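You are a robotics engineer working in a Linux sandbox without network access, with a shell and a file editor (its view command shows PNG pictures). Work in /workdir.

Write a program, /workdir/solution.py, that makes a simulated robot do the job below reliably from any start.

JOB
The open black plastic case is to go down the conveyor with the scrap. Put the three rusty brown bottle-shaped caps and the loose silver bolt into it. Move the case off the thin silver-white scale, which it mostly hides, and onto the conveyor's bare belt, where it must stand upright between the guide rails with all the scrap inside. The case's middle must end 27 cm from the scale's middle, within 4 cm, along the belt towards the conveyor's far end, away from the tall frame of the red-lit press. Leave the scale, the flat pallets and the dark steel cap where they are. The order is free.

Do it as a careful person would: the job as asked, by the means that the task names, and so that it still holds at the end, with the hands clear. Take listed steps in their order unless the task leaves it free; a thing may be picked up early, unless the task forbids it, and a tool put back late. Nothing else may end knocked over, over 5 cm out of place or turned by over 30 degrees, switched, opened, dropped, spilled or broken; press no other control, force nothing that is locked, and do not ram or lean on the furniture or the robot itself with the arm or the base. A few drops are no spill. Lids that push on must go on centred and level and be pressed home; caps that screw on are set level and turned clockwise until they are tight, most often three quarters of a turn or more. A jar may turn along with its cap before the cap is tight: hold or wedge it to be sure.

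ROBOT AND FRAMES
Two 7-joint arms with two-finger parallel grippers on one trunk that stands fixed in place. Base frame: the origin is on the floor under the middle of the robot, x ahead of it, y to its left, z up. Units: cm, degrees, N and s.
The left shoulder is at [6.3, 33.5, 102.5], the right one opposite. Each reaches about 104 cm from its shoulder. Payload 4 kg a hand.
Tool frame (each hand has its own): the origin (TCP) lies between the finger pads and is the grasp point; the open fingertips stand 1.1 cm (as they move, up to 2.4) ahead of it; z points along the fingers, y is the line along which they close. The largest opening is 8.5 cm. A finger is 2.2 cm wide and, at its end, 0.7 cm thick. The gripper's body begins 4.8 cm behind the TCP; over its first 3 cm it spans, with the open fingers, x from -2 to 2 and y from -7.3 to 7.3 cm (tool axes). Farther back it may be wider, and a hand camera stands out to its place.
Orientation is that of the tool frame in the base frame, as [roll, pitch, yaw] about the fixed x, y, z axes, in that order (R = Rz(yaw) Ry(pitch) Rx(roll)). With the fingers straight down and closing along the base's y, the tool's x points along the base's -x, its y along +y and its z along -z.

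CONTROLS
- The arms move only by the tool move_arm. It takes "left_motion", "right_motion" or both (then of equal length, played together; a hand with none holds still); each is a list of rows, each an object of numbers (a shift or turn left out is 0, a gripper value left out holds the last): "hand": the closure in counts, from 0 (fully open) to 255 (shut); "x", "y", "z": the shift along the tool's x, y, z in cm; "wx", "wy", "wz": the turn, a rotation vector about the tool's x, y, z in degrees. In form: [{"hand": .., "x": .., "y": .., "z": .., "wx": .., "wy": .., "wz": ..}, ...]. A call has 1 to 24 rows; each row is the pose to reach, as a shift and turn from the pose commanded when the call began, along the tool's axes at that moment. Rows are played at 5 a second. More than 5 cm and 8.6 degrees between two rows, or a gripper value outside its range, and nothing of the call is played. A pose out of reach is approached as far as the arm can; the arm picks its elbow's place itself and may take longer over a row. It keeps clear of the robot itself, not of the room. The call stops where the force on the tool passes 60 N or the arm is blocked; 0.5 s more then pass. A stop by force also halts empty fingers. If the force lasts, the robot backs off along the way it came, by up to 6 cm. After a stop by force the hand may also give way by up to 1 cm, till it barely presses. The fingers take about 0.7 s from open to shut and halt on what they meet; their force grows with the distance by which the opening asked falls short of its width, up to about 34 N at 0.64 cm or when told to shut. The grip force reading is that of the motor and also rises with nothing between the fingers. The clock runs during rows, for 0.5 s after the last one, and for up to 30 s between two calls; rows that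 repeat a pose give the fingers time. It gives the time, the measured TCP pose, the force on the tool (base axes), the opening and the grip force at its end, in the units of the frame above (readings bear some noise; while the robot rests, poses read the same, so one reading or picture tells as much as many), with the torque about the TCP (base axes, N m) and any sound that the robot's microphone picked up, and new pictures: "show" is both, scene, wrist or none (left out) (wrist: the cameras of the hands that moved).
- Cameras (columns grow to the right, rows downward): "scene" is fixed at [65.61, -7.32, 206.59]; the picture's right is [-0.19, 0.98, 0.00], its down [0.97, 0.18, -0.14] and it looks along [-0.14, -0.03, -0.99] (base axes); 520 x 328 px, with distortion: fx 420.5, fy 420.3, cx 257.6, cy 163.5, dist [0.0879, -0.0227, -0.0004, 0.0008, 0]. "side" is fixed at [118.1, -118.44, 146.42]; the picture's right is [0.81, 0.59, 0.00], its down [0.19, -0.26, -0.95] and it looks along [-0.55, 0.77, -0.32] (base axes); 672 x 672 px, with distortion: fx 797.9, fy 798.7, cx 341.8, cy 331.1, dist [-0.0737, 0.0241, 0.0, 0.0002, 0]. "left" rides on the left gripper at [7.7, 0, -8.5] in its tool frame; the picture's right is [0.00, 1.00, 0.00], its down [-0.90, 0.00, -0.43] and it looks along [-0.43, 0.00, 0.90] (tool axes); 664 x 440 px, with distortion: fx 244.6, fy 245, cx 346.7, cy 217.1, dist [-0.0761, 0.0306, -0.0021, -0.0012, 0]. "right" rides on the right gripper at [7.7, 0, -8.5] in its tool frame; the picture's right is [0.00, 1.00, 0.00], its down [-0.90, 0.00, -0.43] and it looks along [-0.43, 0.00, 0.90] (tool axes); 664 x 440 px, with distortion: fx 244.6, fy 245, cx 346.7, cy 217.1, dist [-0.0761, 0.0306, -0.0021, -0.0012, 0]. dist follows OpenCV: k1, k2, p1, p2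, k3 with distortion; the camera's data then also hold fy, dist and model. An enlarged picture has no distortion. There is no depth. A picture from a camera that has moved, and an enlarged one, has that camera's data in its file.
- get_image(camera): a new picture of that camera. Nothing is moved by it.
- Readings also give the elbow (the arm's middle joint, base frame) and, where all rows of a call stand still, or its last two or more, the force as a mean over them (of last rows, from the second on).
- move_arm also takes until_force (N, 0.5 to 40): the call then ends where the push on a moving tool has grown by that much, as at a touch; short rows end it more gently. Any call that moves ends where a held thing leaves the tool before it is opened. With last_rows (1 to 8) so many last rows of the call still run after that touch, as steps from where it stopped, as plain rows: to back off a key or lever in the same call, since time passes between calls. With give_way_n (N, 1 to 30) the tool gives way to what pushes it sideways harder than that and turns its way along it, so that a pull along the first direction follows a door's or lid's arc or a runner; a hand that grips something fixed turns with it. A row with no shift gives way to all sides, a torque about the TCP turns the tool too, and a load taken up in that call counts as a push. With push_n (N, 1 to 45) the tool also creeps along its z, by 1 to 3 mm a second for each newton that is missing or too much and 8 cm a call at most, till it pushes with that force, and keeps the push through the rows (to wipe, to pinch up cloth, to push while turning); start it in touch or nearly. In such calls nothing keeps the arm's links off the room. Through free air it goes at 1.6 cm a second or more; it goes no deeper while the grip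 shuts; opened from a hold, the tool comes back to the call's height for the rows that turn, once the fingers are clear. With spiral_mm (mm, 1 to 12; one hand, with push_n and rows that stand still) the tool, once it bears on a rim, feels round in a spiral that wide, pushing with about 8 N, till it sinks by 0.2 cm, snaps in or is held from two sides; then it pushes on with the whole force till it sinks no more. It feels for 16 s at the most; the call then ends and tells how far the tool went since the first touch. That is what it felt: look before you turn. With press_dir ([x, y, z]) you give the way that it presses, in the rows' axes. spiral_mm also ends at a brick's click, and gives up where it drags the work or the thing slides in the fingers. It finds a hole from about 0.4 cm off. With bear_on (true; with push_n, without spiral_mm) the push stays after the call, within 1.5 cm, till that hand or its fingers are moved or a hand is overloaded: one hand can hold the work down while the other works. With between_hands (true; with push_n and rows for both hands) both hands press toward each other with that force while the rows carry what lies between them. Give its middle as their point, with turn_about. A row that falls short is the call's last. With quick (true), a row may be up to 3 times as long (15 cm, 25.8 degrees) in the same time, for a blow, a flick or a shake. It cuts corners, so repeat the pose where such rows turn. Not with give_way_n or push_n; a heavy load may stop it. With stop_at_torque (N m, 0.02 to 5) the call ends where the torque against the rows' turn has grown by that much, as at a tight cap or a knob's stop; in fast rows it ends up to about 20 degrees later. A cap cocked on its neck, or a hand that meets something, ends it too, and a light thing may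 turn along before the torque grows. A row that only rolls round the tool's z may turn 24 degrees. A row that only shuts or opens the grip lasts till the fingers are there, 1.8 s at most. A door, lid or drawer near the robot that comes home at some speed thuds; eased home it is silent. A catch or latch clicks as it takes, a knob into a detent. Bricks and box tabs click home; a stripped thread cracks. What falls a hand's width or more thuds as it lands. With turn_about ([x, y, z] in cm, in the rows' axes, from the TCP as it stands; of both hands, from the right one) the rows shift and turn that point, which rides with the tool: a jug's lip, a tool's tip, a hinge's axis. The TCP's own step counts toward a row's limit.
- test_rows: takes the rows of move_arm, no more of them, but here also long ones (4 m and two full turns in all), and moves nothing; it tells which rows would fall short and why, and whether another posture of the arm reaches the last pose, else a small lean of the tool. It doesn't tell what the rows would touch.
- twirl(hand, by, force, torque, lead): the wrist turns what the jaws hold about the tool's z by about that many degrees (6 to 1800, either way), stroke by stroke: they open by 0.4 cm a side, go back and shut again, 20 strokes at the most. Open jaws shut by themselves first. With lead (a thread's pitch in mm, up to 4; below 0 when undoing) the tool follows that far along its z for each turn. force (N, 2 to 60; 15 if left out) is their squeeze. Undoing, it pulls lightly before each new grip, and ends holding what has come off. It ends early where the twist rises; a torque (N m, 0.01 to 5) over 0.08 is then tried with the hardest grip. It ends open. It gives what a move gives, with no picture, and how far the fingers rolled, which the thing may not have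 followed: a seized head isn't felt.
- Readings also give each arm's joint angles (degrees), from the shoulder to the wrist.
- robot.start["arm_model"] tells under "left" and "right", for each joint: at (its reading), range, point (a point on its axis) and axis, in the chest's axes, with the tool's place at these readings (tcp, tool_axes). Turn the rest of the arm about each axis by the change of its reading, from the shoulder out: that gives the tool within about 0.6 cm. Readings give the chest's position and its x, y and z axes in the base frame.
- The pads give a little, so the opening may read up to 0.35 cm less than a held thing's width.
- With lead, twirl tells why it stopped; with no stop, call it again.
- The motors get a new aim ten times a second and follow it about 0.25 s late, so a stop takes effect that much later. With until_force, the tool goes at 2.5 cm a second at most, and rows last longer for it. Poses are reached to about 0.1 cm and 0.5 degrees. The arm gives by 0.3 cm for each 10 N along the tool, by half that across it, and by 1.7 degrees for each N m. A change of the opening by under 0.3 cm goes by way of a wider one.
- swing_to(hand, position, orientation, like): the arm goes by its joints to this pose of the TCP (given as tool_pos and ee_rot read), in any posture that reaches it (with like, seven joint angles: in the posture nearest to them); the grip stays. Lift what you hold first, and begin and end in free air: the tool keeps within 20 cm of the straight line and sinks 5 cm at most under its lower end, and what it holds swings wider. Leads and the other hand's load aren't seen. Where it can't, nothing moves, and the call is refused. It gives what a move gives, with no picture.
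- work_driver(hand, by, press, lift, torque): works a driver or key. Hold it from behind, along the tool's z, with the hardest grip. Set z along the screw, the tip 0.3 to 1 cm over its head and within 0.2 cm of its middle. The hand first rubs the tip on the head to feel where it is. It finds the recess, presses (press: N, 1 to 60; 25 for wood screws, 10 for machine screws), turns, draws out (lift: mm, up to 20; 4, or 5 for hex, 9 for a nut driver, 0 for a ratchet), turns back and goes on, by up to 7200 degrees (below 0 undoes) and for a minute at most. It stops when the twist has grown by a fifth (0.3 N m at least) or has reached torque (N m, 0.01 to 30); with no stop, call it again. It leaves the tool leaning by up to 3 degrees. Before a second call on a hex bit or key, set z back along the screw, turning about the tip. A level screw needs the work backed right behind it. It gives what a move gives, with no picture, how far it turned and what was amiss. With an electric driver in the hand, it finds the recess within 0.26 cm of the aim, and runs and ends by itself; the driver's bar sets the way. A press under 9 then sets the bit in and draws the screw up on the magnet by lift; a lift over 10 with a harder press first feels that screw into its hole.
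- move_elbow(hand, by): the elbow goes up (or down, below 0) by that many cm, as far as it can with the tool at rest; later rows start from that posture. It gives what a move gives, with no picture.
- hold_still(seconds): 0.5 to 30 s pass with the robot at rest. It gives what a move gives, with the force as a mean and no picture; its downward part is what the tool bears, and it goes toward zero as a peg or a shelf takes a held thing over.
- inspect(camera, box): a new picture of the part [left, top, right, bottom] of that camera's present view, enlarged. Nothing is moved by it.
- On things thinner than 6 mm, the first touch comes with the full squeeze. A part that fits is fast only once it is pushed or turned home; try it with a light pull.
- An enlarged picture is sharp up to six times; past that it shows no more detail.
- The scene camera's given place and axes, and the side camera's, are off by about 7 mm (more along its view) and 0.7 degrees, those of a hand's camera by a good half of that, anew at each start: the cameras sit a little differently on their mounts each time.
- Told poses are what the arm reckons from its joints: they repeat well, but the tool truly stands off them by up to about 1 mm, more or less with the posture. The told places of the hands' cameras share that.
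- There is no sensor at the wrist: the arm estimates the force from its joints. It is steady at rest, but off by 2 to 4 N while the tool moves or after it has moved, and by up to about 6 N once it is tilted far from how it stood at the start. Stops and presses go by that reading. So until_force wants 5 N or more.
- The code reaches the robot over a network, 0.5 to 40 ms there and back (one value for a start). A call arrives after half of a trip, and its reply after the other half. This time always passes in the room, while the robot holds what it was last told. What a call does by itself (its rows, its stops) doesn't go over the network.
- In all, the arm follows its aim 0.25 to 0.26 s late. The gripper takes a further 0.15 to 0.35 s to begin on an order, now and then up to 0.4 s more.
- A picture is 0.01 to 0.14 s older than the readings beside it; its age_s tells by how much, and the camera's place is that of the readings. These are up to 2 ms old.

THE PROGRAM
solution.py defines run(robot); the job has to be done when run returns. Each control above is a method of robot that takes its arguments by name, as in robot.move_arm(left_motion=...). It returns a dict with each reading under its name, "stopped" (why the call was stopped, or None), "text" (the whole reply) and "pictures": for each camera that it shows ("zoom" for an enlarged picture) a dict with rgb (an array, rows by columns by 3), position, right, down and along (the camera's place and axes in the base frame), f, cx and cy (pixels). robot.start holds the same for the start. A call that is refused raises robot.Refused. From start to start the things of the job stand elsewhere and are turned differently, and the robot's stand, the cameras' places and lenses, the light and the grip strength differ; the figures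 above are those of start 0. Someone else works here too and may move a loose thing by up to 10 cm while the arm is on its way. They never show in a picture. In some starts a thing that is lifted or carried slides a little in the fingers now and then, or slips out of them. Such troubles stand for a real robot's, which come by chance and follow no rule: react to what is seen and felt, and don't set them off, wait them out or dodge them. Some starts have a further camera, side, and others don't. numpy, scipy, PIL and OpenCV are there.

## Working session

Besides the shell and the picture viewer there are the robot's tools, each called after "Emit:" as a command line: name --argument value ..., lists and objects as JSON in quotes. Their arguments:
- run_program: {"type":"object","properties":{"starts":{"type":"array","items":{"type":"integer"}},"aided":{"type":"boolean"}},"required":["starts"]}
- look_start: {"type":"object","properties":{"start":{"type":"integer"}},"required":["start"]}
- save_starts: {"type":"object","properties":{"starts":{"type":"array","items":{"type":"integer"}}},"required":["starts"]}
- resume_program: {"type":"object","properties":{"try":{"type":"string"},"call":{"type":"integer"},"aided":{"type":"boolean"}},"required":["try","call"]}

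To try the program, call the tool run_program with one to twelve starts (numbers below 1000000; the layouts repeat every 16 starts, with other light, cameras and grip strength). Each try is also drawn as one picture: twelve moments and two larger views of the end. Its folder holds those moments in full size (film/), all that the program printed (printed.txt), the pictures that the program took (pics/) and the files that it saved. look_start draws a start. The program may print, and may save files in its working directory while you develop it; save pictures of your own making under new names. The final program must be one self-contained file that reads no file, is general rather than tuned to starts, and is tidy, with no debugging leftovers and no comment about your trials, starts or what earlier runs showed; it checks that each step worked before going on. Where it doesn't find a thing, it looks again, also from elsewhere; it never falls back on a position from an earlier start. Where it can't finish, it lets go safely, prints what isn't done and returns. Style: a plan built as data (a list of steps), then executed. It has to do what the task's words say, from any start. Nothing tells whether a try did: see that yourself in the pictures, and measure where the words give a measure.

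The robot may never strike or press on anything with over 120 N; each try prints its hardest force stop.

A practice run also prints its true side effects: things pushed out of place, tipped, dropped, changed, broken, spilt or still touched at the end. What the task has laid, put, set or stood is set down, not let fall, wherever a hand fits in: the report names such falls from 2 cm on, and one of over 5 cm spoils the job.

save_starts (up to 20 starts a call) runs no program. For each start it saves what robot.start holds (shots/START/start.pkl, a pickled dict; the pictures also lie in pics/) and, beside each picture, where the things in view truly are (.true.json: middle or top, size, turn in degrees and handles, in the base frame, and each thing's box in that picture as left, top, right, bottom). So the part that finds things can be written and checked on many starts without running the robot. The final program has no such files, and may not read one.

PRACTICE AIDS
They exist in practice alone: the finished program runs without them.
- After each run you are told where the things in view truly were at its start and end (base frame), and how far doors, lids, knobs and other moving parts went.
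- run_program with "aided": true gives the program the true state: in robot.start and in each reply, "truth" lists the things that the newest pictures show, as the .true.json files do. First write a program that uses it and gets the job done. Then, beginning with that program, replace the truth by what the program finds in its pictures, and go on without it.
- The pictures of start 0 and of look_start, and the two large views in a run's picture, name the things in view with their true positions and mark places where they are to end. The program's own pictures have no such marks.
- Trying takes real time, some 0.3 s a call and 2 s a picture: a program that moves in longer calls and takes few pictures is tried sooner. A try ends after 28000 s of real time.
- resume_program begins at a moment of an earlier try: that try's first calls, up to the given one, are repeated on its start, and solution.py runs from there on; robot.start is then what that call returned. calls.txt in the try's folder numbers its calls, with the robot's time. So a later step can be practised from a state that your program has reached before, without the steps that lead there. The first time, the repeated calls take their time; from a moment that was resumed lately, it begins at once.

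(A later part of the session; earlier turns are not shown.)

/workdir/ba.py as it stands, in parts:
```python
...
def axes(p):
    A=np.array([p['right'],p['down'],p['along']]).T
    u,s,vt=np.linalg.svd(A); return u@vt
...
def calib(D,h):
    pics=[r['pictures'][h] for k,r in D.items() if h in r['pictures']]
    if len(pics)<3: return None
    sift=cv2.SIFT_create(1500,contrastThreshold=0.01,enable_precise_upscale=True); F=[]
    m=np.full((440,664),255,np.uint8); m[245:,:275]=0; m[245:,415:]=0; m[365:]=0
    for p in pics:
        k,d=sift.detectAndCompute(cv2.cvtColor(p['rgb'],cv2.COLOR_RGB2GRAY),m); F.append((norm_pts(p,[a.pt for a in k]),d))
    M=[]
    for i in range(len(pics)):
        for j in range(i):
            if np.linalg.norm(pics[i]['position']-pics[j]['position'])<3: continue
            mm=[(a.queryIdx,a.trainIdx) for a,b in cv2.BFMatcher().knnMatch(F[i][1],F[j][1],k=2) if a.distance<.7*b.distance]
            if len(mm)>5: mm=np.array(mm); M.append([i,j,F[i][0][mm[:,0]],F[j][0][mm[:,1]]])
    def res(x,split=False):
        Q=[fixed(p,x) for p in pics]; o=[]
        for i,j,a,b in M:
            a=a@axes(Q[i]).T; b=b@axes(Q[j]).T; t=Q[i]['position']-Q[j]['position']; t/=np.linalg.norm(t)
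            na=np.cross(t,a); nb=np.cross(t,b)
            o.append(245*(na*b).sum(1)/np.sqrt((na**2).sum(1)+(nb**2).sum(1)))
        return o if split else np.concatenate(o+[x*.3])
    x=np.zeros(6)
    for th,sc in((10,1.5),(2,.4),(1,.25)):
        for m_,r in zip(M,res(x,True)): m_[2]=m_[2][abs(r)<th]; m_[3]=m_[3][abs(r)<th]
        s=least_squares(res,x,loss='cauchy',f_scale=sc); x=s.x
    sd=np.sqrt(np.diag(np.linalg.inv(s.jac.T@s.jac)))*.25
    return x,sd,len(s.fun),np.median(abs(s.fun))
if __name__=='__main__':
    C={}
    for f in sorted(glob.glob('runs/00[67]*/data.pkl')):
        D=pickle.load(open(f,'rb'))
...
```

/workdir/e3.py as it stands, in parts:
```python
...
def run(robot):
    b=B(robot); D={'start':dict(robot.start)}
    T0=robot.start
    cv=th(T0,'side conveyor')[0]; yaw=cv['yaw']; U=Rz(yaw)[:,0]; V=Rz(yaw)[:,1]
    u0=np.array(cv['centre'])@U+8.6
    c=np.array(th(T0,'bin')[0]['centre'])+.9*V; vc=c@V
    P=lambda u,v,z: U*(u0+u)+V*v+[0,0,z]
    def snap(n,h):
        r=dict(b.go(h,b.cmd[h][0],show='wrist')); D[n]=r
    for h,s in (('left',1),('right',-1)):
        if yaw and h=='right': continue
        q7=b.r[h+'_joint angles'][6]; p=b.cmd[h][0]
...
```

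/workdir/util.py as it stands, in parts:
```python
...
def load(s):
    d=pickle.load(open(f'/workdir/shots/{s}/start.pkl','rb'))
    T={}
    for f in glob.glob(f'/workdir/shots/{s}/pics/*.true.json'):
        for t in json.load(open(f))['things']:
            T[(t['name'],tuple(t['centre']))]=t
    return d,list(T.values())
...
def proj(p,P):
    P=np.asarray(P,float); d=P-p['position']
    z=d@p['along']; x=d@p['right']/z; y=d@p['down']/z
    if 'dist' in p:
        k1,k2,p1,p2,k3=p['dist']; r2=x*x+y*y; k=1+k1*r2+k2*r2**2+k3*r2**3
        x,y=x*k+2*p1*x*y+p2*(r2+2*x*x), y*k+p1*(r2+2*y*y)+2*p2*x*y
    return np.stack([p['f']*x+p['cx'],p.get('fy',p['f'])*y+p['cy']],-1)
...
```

View /workdir/v/a.png

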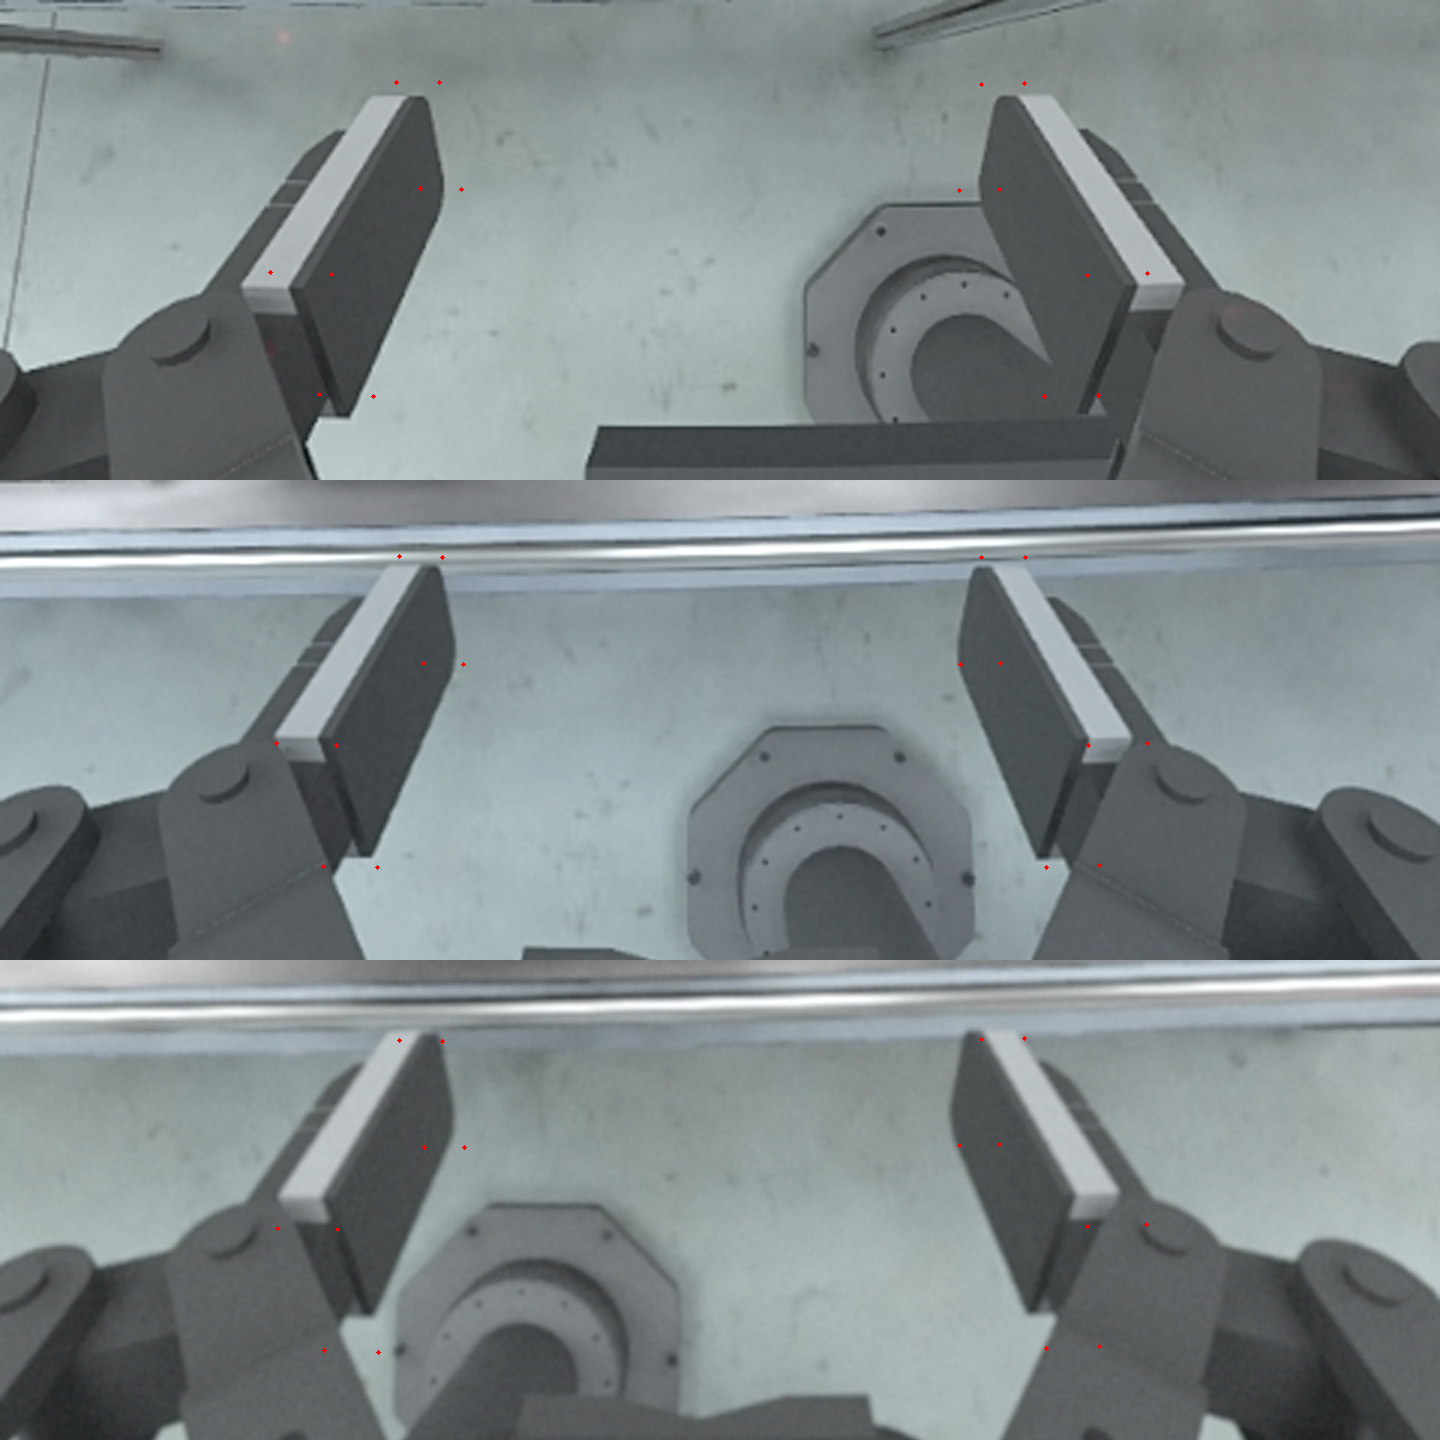

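```bash
cd /workdir; mkdir -p src; cat > src/p2_view.py <<'E'


# ---------------------------------------------------------------- geometry

def turn(axis, degrees):
    return Rotation.from_euler(axis, degrees, degrees=True).as_matrix()


def wrap(degrees, period=360.0):
    return (degrees + period / 2) % period - period / 2


def heading(vector):
    return np.degrees(np.arctan2(vector[..., 1], vector[..., 0]))


def length(vectors):
    return np.linalg.norm(vectors, axis=-1)


def grid(*ranges):
    """All combinations of the given values, one in each row."""
    return np.stack(np.meshgrid(*ranges, indexing="ij"), -1).reshape(-1, len(ranges)).astype(float)


def span(half, step):
    """Values from -half to half."""
    return np.linspace(-half, half, 2 * int(round(half / step)) + 1)


class Place:
    """A level frame: a point in the base frame and a heading."""

    def __init__(self, at, yaw=0.0):
        self.at, self.yaw = np.array(at, float), float(yaw)
        c, s = np.cos(np.radians(yaw)), np.sin(np.radians(yaw))
        self.axes = np.array([[c, -s, 0], [s, c, 0], [0, 0, 1]])

    def out(self, points):
        return np.asarray(points, float) @ self.axes.T + self.at

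    def into(self, points):
        return (np.asarray(points, float) - self.at) @ self.axes

    def moved(self, x=0.0, y=0.0, yaw=0.0, z=0.0):
        return Place(self.out([x, y, z]), self.yaw + yaw)

    def at_height(self, z):
        return Place([*self.at[:2], z], self.yaw)


# ---------------------------------------------------------------- pictures

class View:
    """A picture together with the camera that took it."""

    def __init__(self, picture):
        self.rgb = picture["rgb"]
        self.origin = np.array(picture["position"], float)
        self.axes = np.array([picture["right"], picture["down"], picture["along"]], float).T
        self.focal = np.array([picture["f"], picture.get("fy", picture["f"])])
        self.centre = np.array([picture["cx"], picture["cy"]])
        self.lens = np.array(picture.get("dist", np.zeros(5)), float)
        self.tone = np.log(cv2.GaussianBlur(self.rgb.astype(np.float32), (0, 0), 0.7) + 12)
        self.grey = self.tone.mean(2)
        self.clear = np.ones(self.grey.shape, np.float32)

    def corrected(self, error):
        """The same picture with the camera shifted and turned along its own axes."""
        view = copy.copy(self)
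        view.origin = self.origin + self.axes @ error[:3]
        view.axes = self.axes @ Rotation.from_rotvec(error[3:], degrees=True).as_matrix()
        return view

    def pixels(self, points):
        local = (np.asarray(points, float) - self.origin) @ self.axes
        depth = np.maximum(local[..., 2], 0.1)
        x, y = np.clip(local[..., 0] / depth, -3, 3), np.clip(local[..., 1] / depth, -3, 3)
        k1, k2, p1, p2, k3 = self.lens
        r2 = x * x + y * y
        gain = 1 + r2 * (k1 + r2 * (k2 + r2 * k3))
        bent = [x * gain + 2 * p1 * x * y + p2 * (r2 + 2 * x * x), y * gain + p1 * (r2 + 2 * y * y) + 2 * p2 * x * y]
        return np.stack(bent, -1) * self.focal + self.centre

    def points(self, pixels, z):
        """Where the rays through these pixels meet the level z."""
        matrix = np.array([[self.focal[0], 0, self.centre[0]], [0, self.focal[1], self.centre[1]], [0, 0, 1]])
        flat = cv2.undistortPoints(np.asarray(pixels, float).reshape(-1, 1, 2), matrix, self.lens)[:, 0]
        rays = np.c_[flat, np.ones(len(flat))] @ self.axes.T
        return self.origin + rays * ((z - self.origin[2]) / np.minimum(rays[:, 2], -0.01))[:, None]


def sample(image, pixels):
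    """The image's values at a 2-D array of pixels, zero outside of it."""
    return cv2.remap(image, pixels.astype(np.float32), None, cv2.INTER_LINEAR)


def contrast(view, pixels, normals, gap):
    """The step in brightness across edge pixels, zero where it can't be seen."""
    ahead, behind = pixels + gap * normals, pixels - gap * normals
    seen = (sample(view.clear, ahead) > 0.99) & (sample(view.clear, behind) > 0.99)
    return (sample(view.grey, ahead) - sample(view.grey, behind)) * seen


class Outline:
    """Straight edges of a model, cut into short pieces of a few points each.

    An edge is (start, end, side, signed); if signed, the side points to where the picture is brighter.
    """

    def __init__(self, edges, piece):
        points, runs, sides, signed = [], [], [], []
        for start, end, side, known in edges:
            run = np.subtract(end, start)
            count = max(1, int(round(length(run) / piece)))
            shares = (np.arange(count * 5).reshape(count, 5, 1) + 0.5) / (count * 5)
            points += list(start + shares * run)
            runs += [run / length(run)] * count
            sides += [side] * count
            signed += [known] * count
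        self.points, self.signed = np.array(points), np.array(signed)
        self.runs, self.sides = np.array(runs)[:, None], np.array(sides, float)[:, None]

    def drawn(self, view, place):
        """The pixels of the points, and the normals of the edges there."""
        pixels = view.pixels(place.out(self.points))
        run = view.pixels(place.out(self.points + 0.05 * self.runs)) - pixels
        side = view.pixels(place.out(self.points + 0.05 * self.sides)) - pixels
        normals = run[..., ::-1] * [1, -1] / (length(run)[..., None] + 1e-9)
        return pixels, normals * np.sign((normals * side).sum(-1, keepdims=True))

    def scores(self, view, place, shifts, gap=1.5, full=0.15):
        """The share of the edges that shows in the view, for each shift of the model in its own axes."""
        normals = self.drawn(view, place)[1].reshape(1, -1, 2)
        pixels = view.pixels(place.out(self.points.reshape(1, -1, 3) + np.asarray(shifts)[:, None]))
        steps = contrast(view, pixels, normals, gap).reshape(len(pixels), -1, 5).mean(2)
        return np.tanh(np.where(self.signed, steps, abs(steps)) / full).mean(1)

    def fit(self, setting, spread, reaches=(4, 2.5, 1.5)):
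        """The parameters that lay the edges on those in the pictures.

        setting(parameters) gives a (view, place) for each picture; spread is the parameters' likely size.
        """
        spread = np.array(spread, float)
        best = np.zeros(len(spread))
        for reach in reaches:
            offsets, marks = span(reach, 0.125), []
            for view, place in setting(best):
                pixels, normals = self.drawn(view, place)
                across = normals.reshape(1, -1, 2)
                steps = contrast(view, pixels.reshape(1, -1, 2) + offsets[:, None, None] * across, across, 0.7)
                steps = steps.reshape(len(offsets), -1, 5).mean(2)
                steps = np.where(self.signed, steps, abs(steps))
                found = offsets[steps.argmax(0)]
                weights = np.clip(steps.max(0) / 0.08 - 0.2, 0, 1) * (abs(found) < reach)
                marks.append((pixels + found[:, None, None] * normals, normals, weights))

            def misses(parameters):
                rows = [((view.pixels(place.out(self.points)) - aims) * normals).sum(2).mean(1) * weights / 0.5
                        for (view, place), (aims, normals, weights) in zip(setting(parameters), marks)]
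                return np.concatenate(rows + [parameters / spread])

            best = least_squares(misses, best, loss="cauchy", f_scale=1.5, x_scale=spread, xtol=1e-3).x
        return best
E
cat > src/p1_head.py <<'E'
import copy

import cv2
import numpy as np
from scipy import ndimage
from scipy.optimize import least_squares
from scipy.spatial.transform import Rotation
E
cat > t_cal.py <<'E'
exec(open('src/p1_head.py').read()+open('src/p2_view.py').read())
import pickle,glob,time
from util import pose,sheet,load
def pads(a=(4.42,5.05,4.29,1.1,-2.65,.75)):
    E=[]
    for s in(-1,1):
        E+=[((1.1,s*a[0],-2.5),(1.1,s*a[0],.7),(0,s,0),True),((1.1,s*a[1],-2.5),(1.1,s*a[1],-.4),(0,-s,0),True),
            ((-1.1,s*a[2],-2.4),(-1.1,s*a[2],.6),(-1,0,0),True),((-.8,s*a[2],a[3]),(.8,s*a[2],a[3]),(0,0,1),True),
            ((a[5],s*4.5,a[4]),(a[5],s*4.7,a[4]),(1,0,0),True),((a[5],s*4.7,a[4]),(a[5],s*4.9,a[4]),(1,0,0),True)]
    return Outline(E,.6)
def mount(pic,O):
    v=View(pic); v.origin=np.array([7.68,0,-8.43]); v.axes=np.array([[0,1,0],[-.9027,0,-.4303],[-.4303,0,.9027]]).T
    home=Place([0,0,0]); sh=grid(*[span(1.2,.15)]*3)
    sc=O.scores(v,home,sh,gap=3,full=.4); e=np.r_[-sh[sc.argmax()]@v.axes,0,0,0]
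    e=e+O.fit(lambda x:[(v.corrected(e+x),home)],[.5]*3+[.3]*3)
    return e,O.scores(v.corrected(e),home,np.zeros((1,3)),gap=1,full=.2)[0],v.corrected(e)
if __name__=='__main__':
    O=pads(); A=[]; B=pickle.load(open('ba.pkl','rb')); C={}; RES=[]
    for f in sorted(glob.glob('runs/00[67]*/data.pkl')):
        D=pickle.load(open(f,'rb'))
        for h in('left','right'):
            if 'park_'+h not in D: continue
            t=time.time(); e,s,v=mount(D['park_'+h]['pictures'][h],O); t=time.time()-t
            e2,s2,_=mount(D['start']['pictures'][h],O); A.append(e); C[f,h]=e
            print(f[5:-9],h,np.round(e,2),round(s,2),'|',np.round(e2-e,2),round(s2,2),round(t,2))
            px,n=O.drawn(v,Place([0,0,0])); off=span(2,.1); ac=n.reshape(1,-1,2)
            RES.append(off[contrast(v,px.reshape(1,-1,2)+off[:,None,None]*ac,ac,.7).reshape(len(off),-1,5).mean(2).argmax(0)])
    print(np.mean(A,0).round(2),np.std(A,0).round(2)); print(np.median(RES,0).round(1).reshape(2,-1)); pickle.dump(C,open('cal.pkl','wb'))
E
python3 t_cal.py
```

```text
006_start3 left [-0.06  0.05  0.69 -0.06  0.24  0.02] 0.82 | [ 0.02  0.17 -0.29  0.15 -0.07  0.05] 0.46 0.19
006_start3 right [ 0.18  0.3  -0.17 -0.09 -0.02 -0.27] 0.91 | [-0.01  0.01  0.    0.04  0.11  0.01] 0.71 0.11
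006_start8 left [ 0.13 -0.07 -0.37 -0.08 -0.09 -0.04] 0.94 | [ 0.02  0.   -0.   -0.01 -0.1   0.12] 0.71 0.11
007_start14 left [-0.21 -0.07  0.1   0.05 -0.03  0.03] 0.89 | [ 0.02  0.01 -0.    0.02 -0.11 -0.  ] 0.78 0.11
007_start14 right [ 0.18  0.33  0.1  -0.11  0.15  0.03] 0.92 | [ 0.    0.02  0.01  0.05  0.01 -0.1 ] 0.73 0.11
007_start15 left [-0.28  0.24  0.15 -0.14  0.18  0.46] 0.95 | [ 0.02  0.01  0.02 -0.01 -0.09  0.05] 0.8 0.1
007_start15 right [-0.27  0.02 -1.02 -0.07  0.13  0.38] 0.96 | [-0.03  0.02  0.02  0.03  0.12 -0.03] 0.65 0.1
007_start16 left [ 0.14 -0.08 -0.78 -0.05 -0.02 -0.1 ] 0.95 | [ 0.    0.03  0.02  0.07 -0.05  0.01] 0.76 0.1
007_start16 right [ 0.19 -0.25  0.05 -0.07  0.08 -0.13] 0.91 | [ 0.02  0.03 -0.01  0.1   0.04  0.23] 0.73 0.1
007_start17 left [-0.03 -0.01  0.13 -0.43  0.09  0.18] 0.87 | [ 0.01  0.21 -0.3   0.36 -0.02  0.05] 0.65 0.1
007_start17 right [ 0.12  0.15 -0.26 -0.43  0.18  0.12] 0.98 | [ 0.03  0.22 -0.34  0.33 -0.19  0.06] 0.66 0.17
007_start20 left [ 0.09  0.01 -0.06 -0.27 -0.07 -0.08] 0.88 | [ 0.    0.02 -0.01  0.08  0.    0.03] 0.72 0.1
007_start20 right [ 0.35 -0.21  0.29 -0.07  0.18  0.07] 0.93 | [-0.01  0.02 -0.    0.08  0.08 -0.02] 0.78 0.1
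007_start21 left [ 0.21  0.28  0.39 -0.21  0.34  0.31] 0.96 | [ 0.01  0.03  0.02  0.1  -0.11 -0.06] 0.8 0.11
007_start21 right [-0.2   0.31 -0.16 -0.3   0.04  0.21] 0.96 | [ 0.    0.21 -0.35  0.25 -0.03  0.04] 0.61 0.1
007_start22 left [-0.26  0.13 -0.33 -0.08 -0.03  0.07] 0.97 | [-0.    0.05  0.01  0.15 -0.01 -0.09] 0.77 0.1
007_start22 right [ 0.02  0.26 -0.79 -0.1  -0.07 -0.1 ] 0.94 | [-0.02  0.02 -0.01  0.05  0.05 -0.07] 0.82 0.1
007_start23 left [-0.19 -0.07  0.22 -0.11  0.47  0.32] 0.89 | [-0.01  0.03 -0.01  0.15  0.03 -0.07] 0.67 0.11
007_start23 right [ 0.06 -0.08 -0.48  0.01  0.01 -0.02] 0.97 | [-0.01  0.01  0.02  0.01 -0.02 -0.01] 0.86 0.1
007_start26 left [-0.01 -0.4   0.2  -0.21 -0.08 -0.39] 0.87 | [ 0.02  0.18 -0.27  0.23 -0.08  0.06] 0.62 0.1
007_start26 right [-0.48 -0.27 -0.02 -0.16 -0.11 -0.21] 0.95 | [0.   0.03 0.01 0.11 0.05 0.08] 0.71 0.1
007_start27 left [-0.17  0.25 -0.01 -0.09  0.01 -0.2 ] 0.96 | [ 0.02  0.04  0.    0.13 -0.1   0.12] 0.78 0.11
007_start27 right [ 0.34  0.12  0.61 -0.39 -0.03 -0.24] 0.83 | [-0.02  0.02 -0.01  0.11  0.04 -0.1 ] 0.69 0.1
007_start29 left [ 0.41  0.03 -0.21 -0.04  0.   -0.09] 0.89 | [ 0.    0.    0.   -0.04 -0.   -0.  ] 0.76 0.1
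007_start29 right [-0.2  -0.12  0.44 -0.14  0.36  0.61] 0.82 | [-0.02  0.   -0.   -0.04  0.11 -0.07] 0.77 0.1
007_start9 left [ 0.49 -0.12 -0.2  -0.13  0.52  0.22] 0.92 | [-0.    0.   -0.01 -0.01  0.02 -0.07] 0.8 0.1
007_start9 right [ 0.57 -0.2   0.19 -0.14 -0.09 -0.34] 0.95 | [-0.02  0.02 -0.01  0.1   0.06 -0.16] 0.83 0.1
[ 0.04  0.02 -0.05 -0.15  0.09  0.03] [0.26 0.2  0.4  0.12 0.17 0.24]
[[ 0.1  0.   0.   0.   0.   2.   1.8  1.7  1.5 -0.2 -0.2 -0.2 -0.2 -0.3
   0.1  0.3  0.2 -0.1  0. ]
 [ 0.2  0.1  0.1  0.  -0.1  1.9  1.7  1.7  1.6 -0.3 -0.3 -0.2 -0.2 -0.2
   0.2  0.3  0.3 -0.2  0. ]]
```

```bash
cd /workdir; sed -i 's/a=(4.42,5.05,4.29,1.1,-2.65,.75)/a=(4.43,4.99,4.3,1.12,-2.65,.75)/' t_cal.py; python3 t_cal.py | tail -5
cat > t_sec.py <<'E'
from t_cal import *
from util import plane
C=pickle.load(open('cal.pkl','rb'))
def views(f):
    D=pickle.load(open(f,'rb')); V={}
    for k,r in D.items():
        for h in('left','right'):
            if h in r['pictures'] and (f,h) in C:
                v=View(r['pictures'][h]).corrected(C[f,h]); v.clear[245:,:280]=0; v.clear[245:,410:]=0; v.clear[365:]=0; V[k+'_'+h]=v
    T={}
    for r in D.values():
        for t in r['truth']: T[t['name'],tuple(t['centre'])]=t
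    return D,V,list(T.values())
def flat(v,place,ax,ra,rb,k):
    A,B=np.meshgrid(np.arange(*ra,1/k),np.arange(*rb,1/k)); P=np.zeros(A.shape+(3,)); P[...,ax[0]]=A; P[...,ax[1]]=B
    return cv2.remap(v.rgb,v.pixels(place.out(P)).astype(np.float32),None,cv2.INTER_CUBIC)[:,:,::-1].copy()
def gridded(im,ra,rb,k,g=1):
    o=im.copy()
    for a in range(int(np.ceil(ra[0])),int(ra[1])+1):
        if a%g==0: x=int(round((a-ra[0])*k)); cv2.line(o,(x,0),(x,9999),(0,255,255),1)
    for b in range(int(np.ceil(rb[0])),int(rb[1])+1):
        if b%g==0: y=int(round((b-rb[0])*k)); cv2.line(o,(0,y),(9999,y),(0,255,255),1)
    o=cv2.addWeighted(im,.78,o,.22,0)
    for a in range(int(np.ceil(ra[0])),int(ra[1])+1):
        if a%g==0: cv2.putText(o,str(a),(int((a-ra[0])*k)+1,10),0,.35,(0,0,255),1)
    for b in range(int(np.ceil(rb[0])),int(rb[1])+1):
        if b%g==0: cv2.putText(o,str(b),(1,int((b-rb[0])*k)-1),0,.35,(0,0,255),1)
    return o
if __name__=='__main__':
    k=36; ra=(-21,21); rb=(78,93); U,Z=np.meshgrid(np.arange(*ra,1/k),np.arange(*rb,1/k)); S=0;N=0;G=0
    for f in sorted(glob.glob('runs/00[67]*/data.pkl')):
        D,V,T=views(f); c=[t for t in T if 'bin' in t['name']][0]; cv=[t for t in T if 'side conv' in t['name']][0]
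        belt=Place([*cv['centre'][:2],0],cv['yaw']).moved(8.6)
        for n,v in V.items():
            y=belt.into(v.origin)[1]; I=[]
            for dy in(-3,0,3):
                px=v.pixels(belt.out(np.dstack([U,U*0+y+dy,Z]))); I.append(np.where(sample(v.clear,px)>.99,sample(v.grey,px),np.nan))
            if abs(y-belt.into(c['centre'])[1])<16: continue
            I=np.median(I,0); ok=~np.isnan(I); S=S+np.where(ok,I,0); N=N+ok
    im=cv2.normalize(S/N,None,0,255,cv2.NORM_MINMAX).astype(np.uint8); cv2.imwrite('v/a.png',gridded(np.dstack([im]*3),ra,rb,k))
E
python3 t_sec.py
```

```text
[ 0.04  0.01 -0.06 -0.15  0.09  0.03] [0.25 0.2  0.4  0.15 0.18 0.25]
[[ 0.1  0.1  0.   0.   0.   0.2  0.2  0.2  0.2 -0.2 -0.2 -0.2 -0.2 -0.2
   0.   0.2  0.2 -0.1  0. ]
 [ 0.2  0.1  0.1  0.  -0.1  0.2  0.1  0.1  0.1 -0.2 -0.3 -0.2 -0.2 -0.2
   0.1  0.3  0.3 -0.2  0. ]]
```

View /workdir/v/a.png

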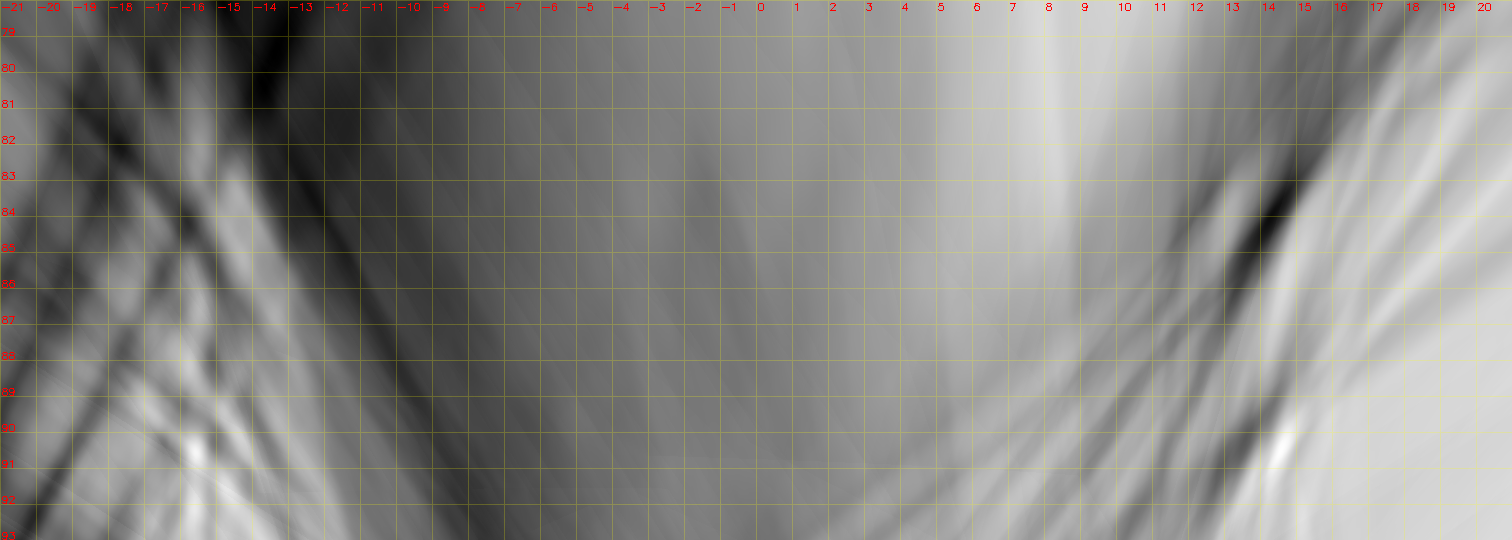

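```bash
cd /workdir; sed -i "s/belt=Place(\[\*cv\['centre'\]\[:2\],0\],cv\['yaw'\]).moved(8.6)/belt=Place([*c['centre'][:2],0],cv['yaw']).moved(-.6)/" t_sec.py; python3 t_sec.py; python3 -c "
from t_sec import *
top=cv2.imread('v/a.png')
o=[]
D,V,T=views('runs/007_start21/data.pkl')
k=[t for t in T if 'rusty' in t['name'] and 0<t['centre'][1]<10][0]; 
v=V['survey_left_left']
b=[t for t in T if 'bolt' in t['name']][0]
D2,V2,T2=views('runs/007_start20/data.pkl'); b2=[t for t in T2 if 'bolt' in t['name']][0]
o.append(gridded(flat(V2['near3_left'],Place(b2['centre'],b2['yaw']),(1,0),(-3,3),(-4.5,4.5),50),(-3,3),(-4.5,4.5),50))
d,T3=load(12); v=View(d['pictures']['side']); k=[t for t in T3 if 'rusty' in t['name'] and t['centre'][1]<-10][0]
o.append(gridded(flat(v,Place([*k['centre'][:2],83.5],heading(k['centre']-v.origin)),(1,2),(-4,3),(-1,9),45),(-4,3),(-1,9),45))
c=[t for t in T if 'bin' in t['name']][0]
o.append(gridded(cv2.convertScaleAbs(flat(V['case_right'],Place([*c['centre'][:2],98.85]).moved(0,.9),(1,0),(-14,14),(-12,12),18.75),alpha=1.6),(-14,14),(-12,12),18.75,1))
o.append(gridded(flat(V['hover2_left'],Place([*c['centre'][:2],85.2]).moved(0,2.9),(1,0),(2,17),(-12,12),18.75),(2,17),(-12,12),18.75,1))
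o=np.hstack([i[:450] for i in o]); o=np.pad(o,((0,0),(0,top.shape[1]-o.shape[1]),(0,0))); cv2.imwrite('v/a.png',np.vstack([top,o]))
"
```

```text
(no output)
```

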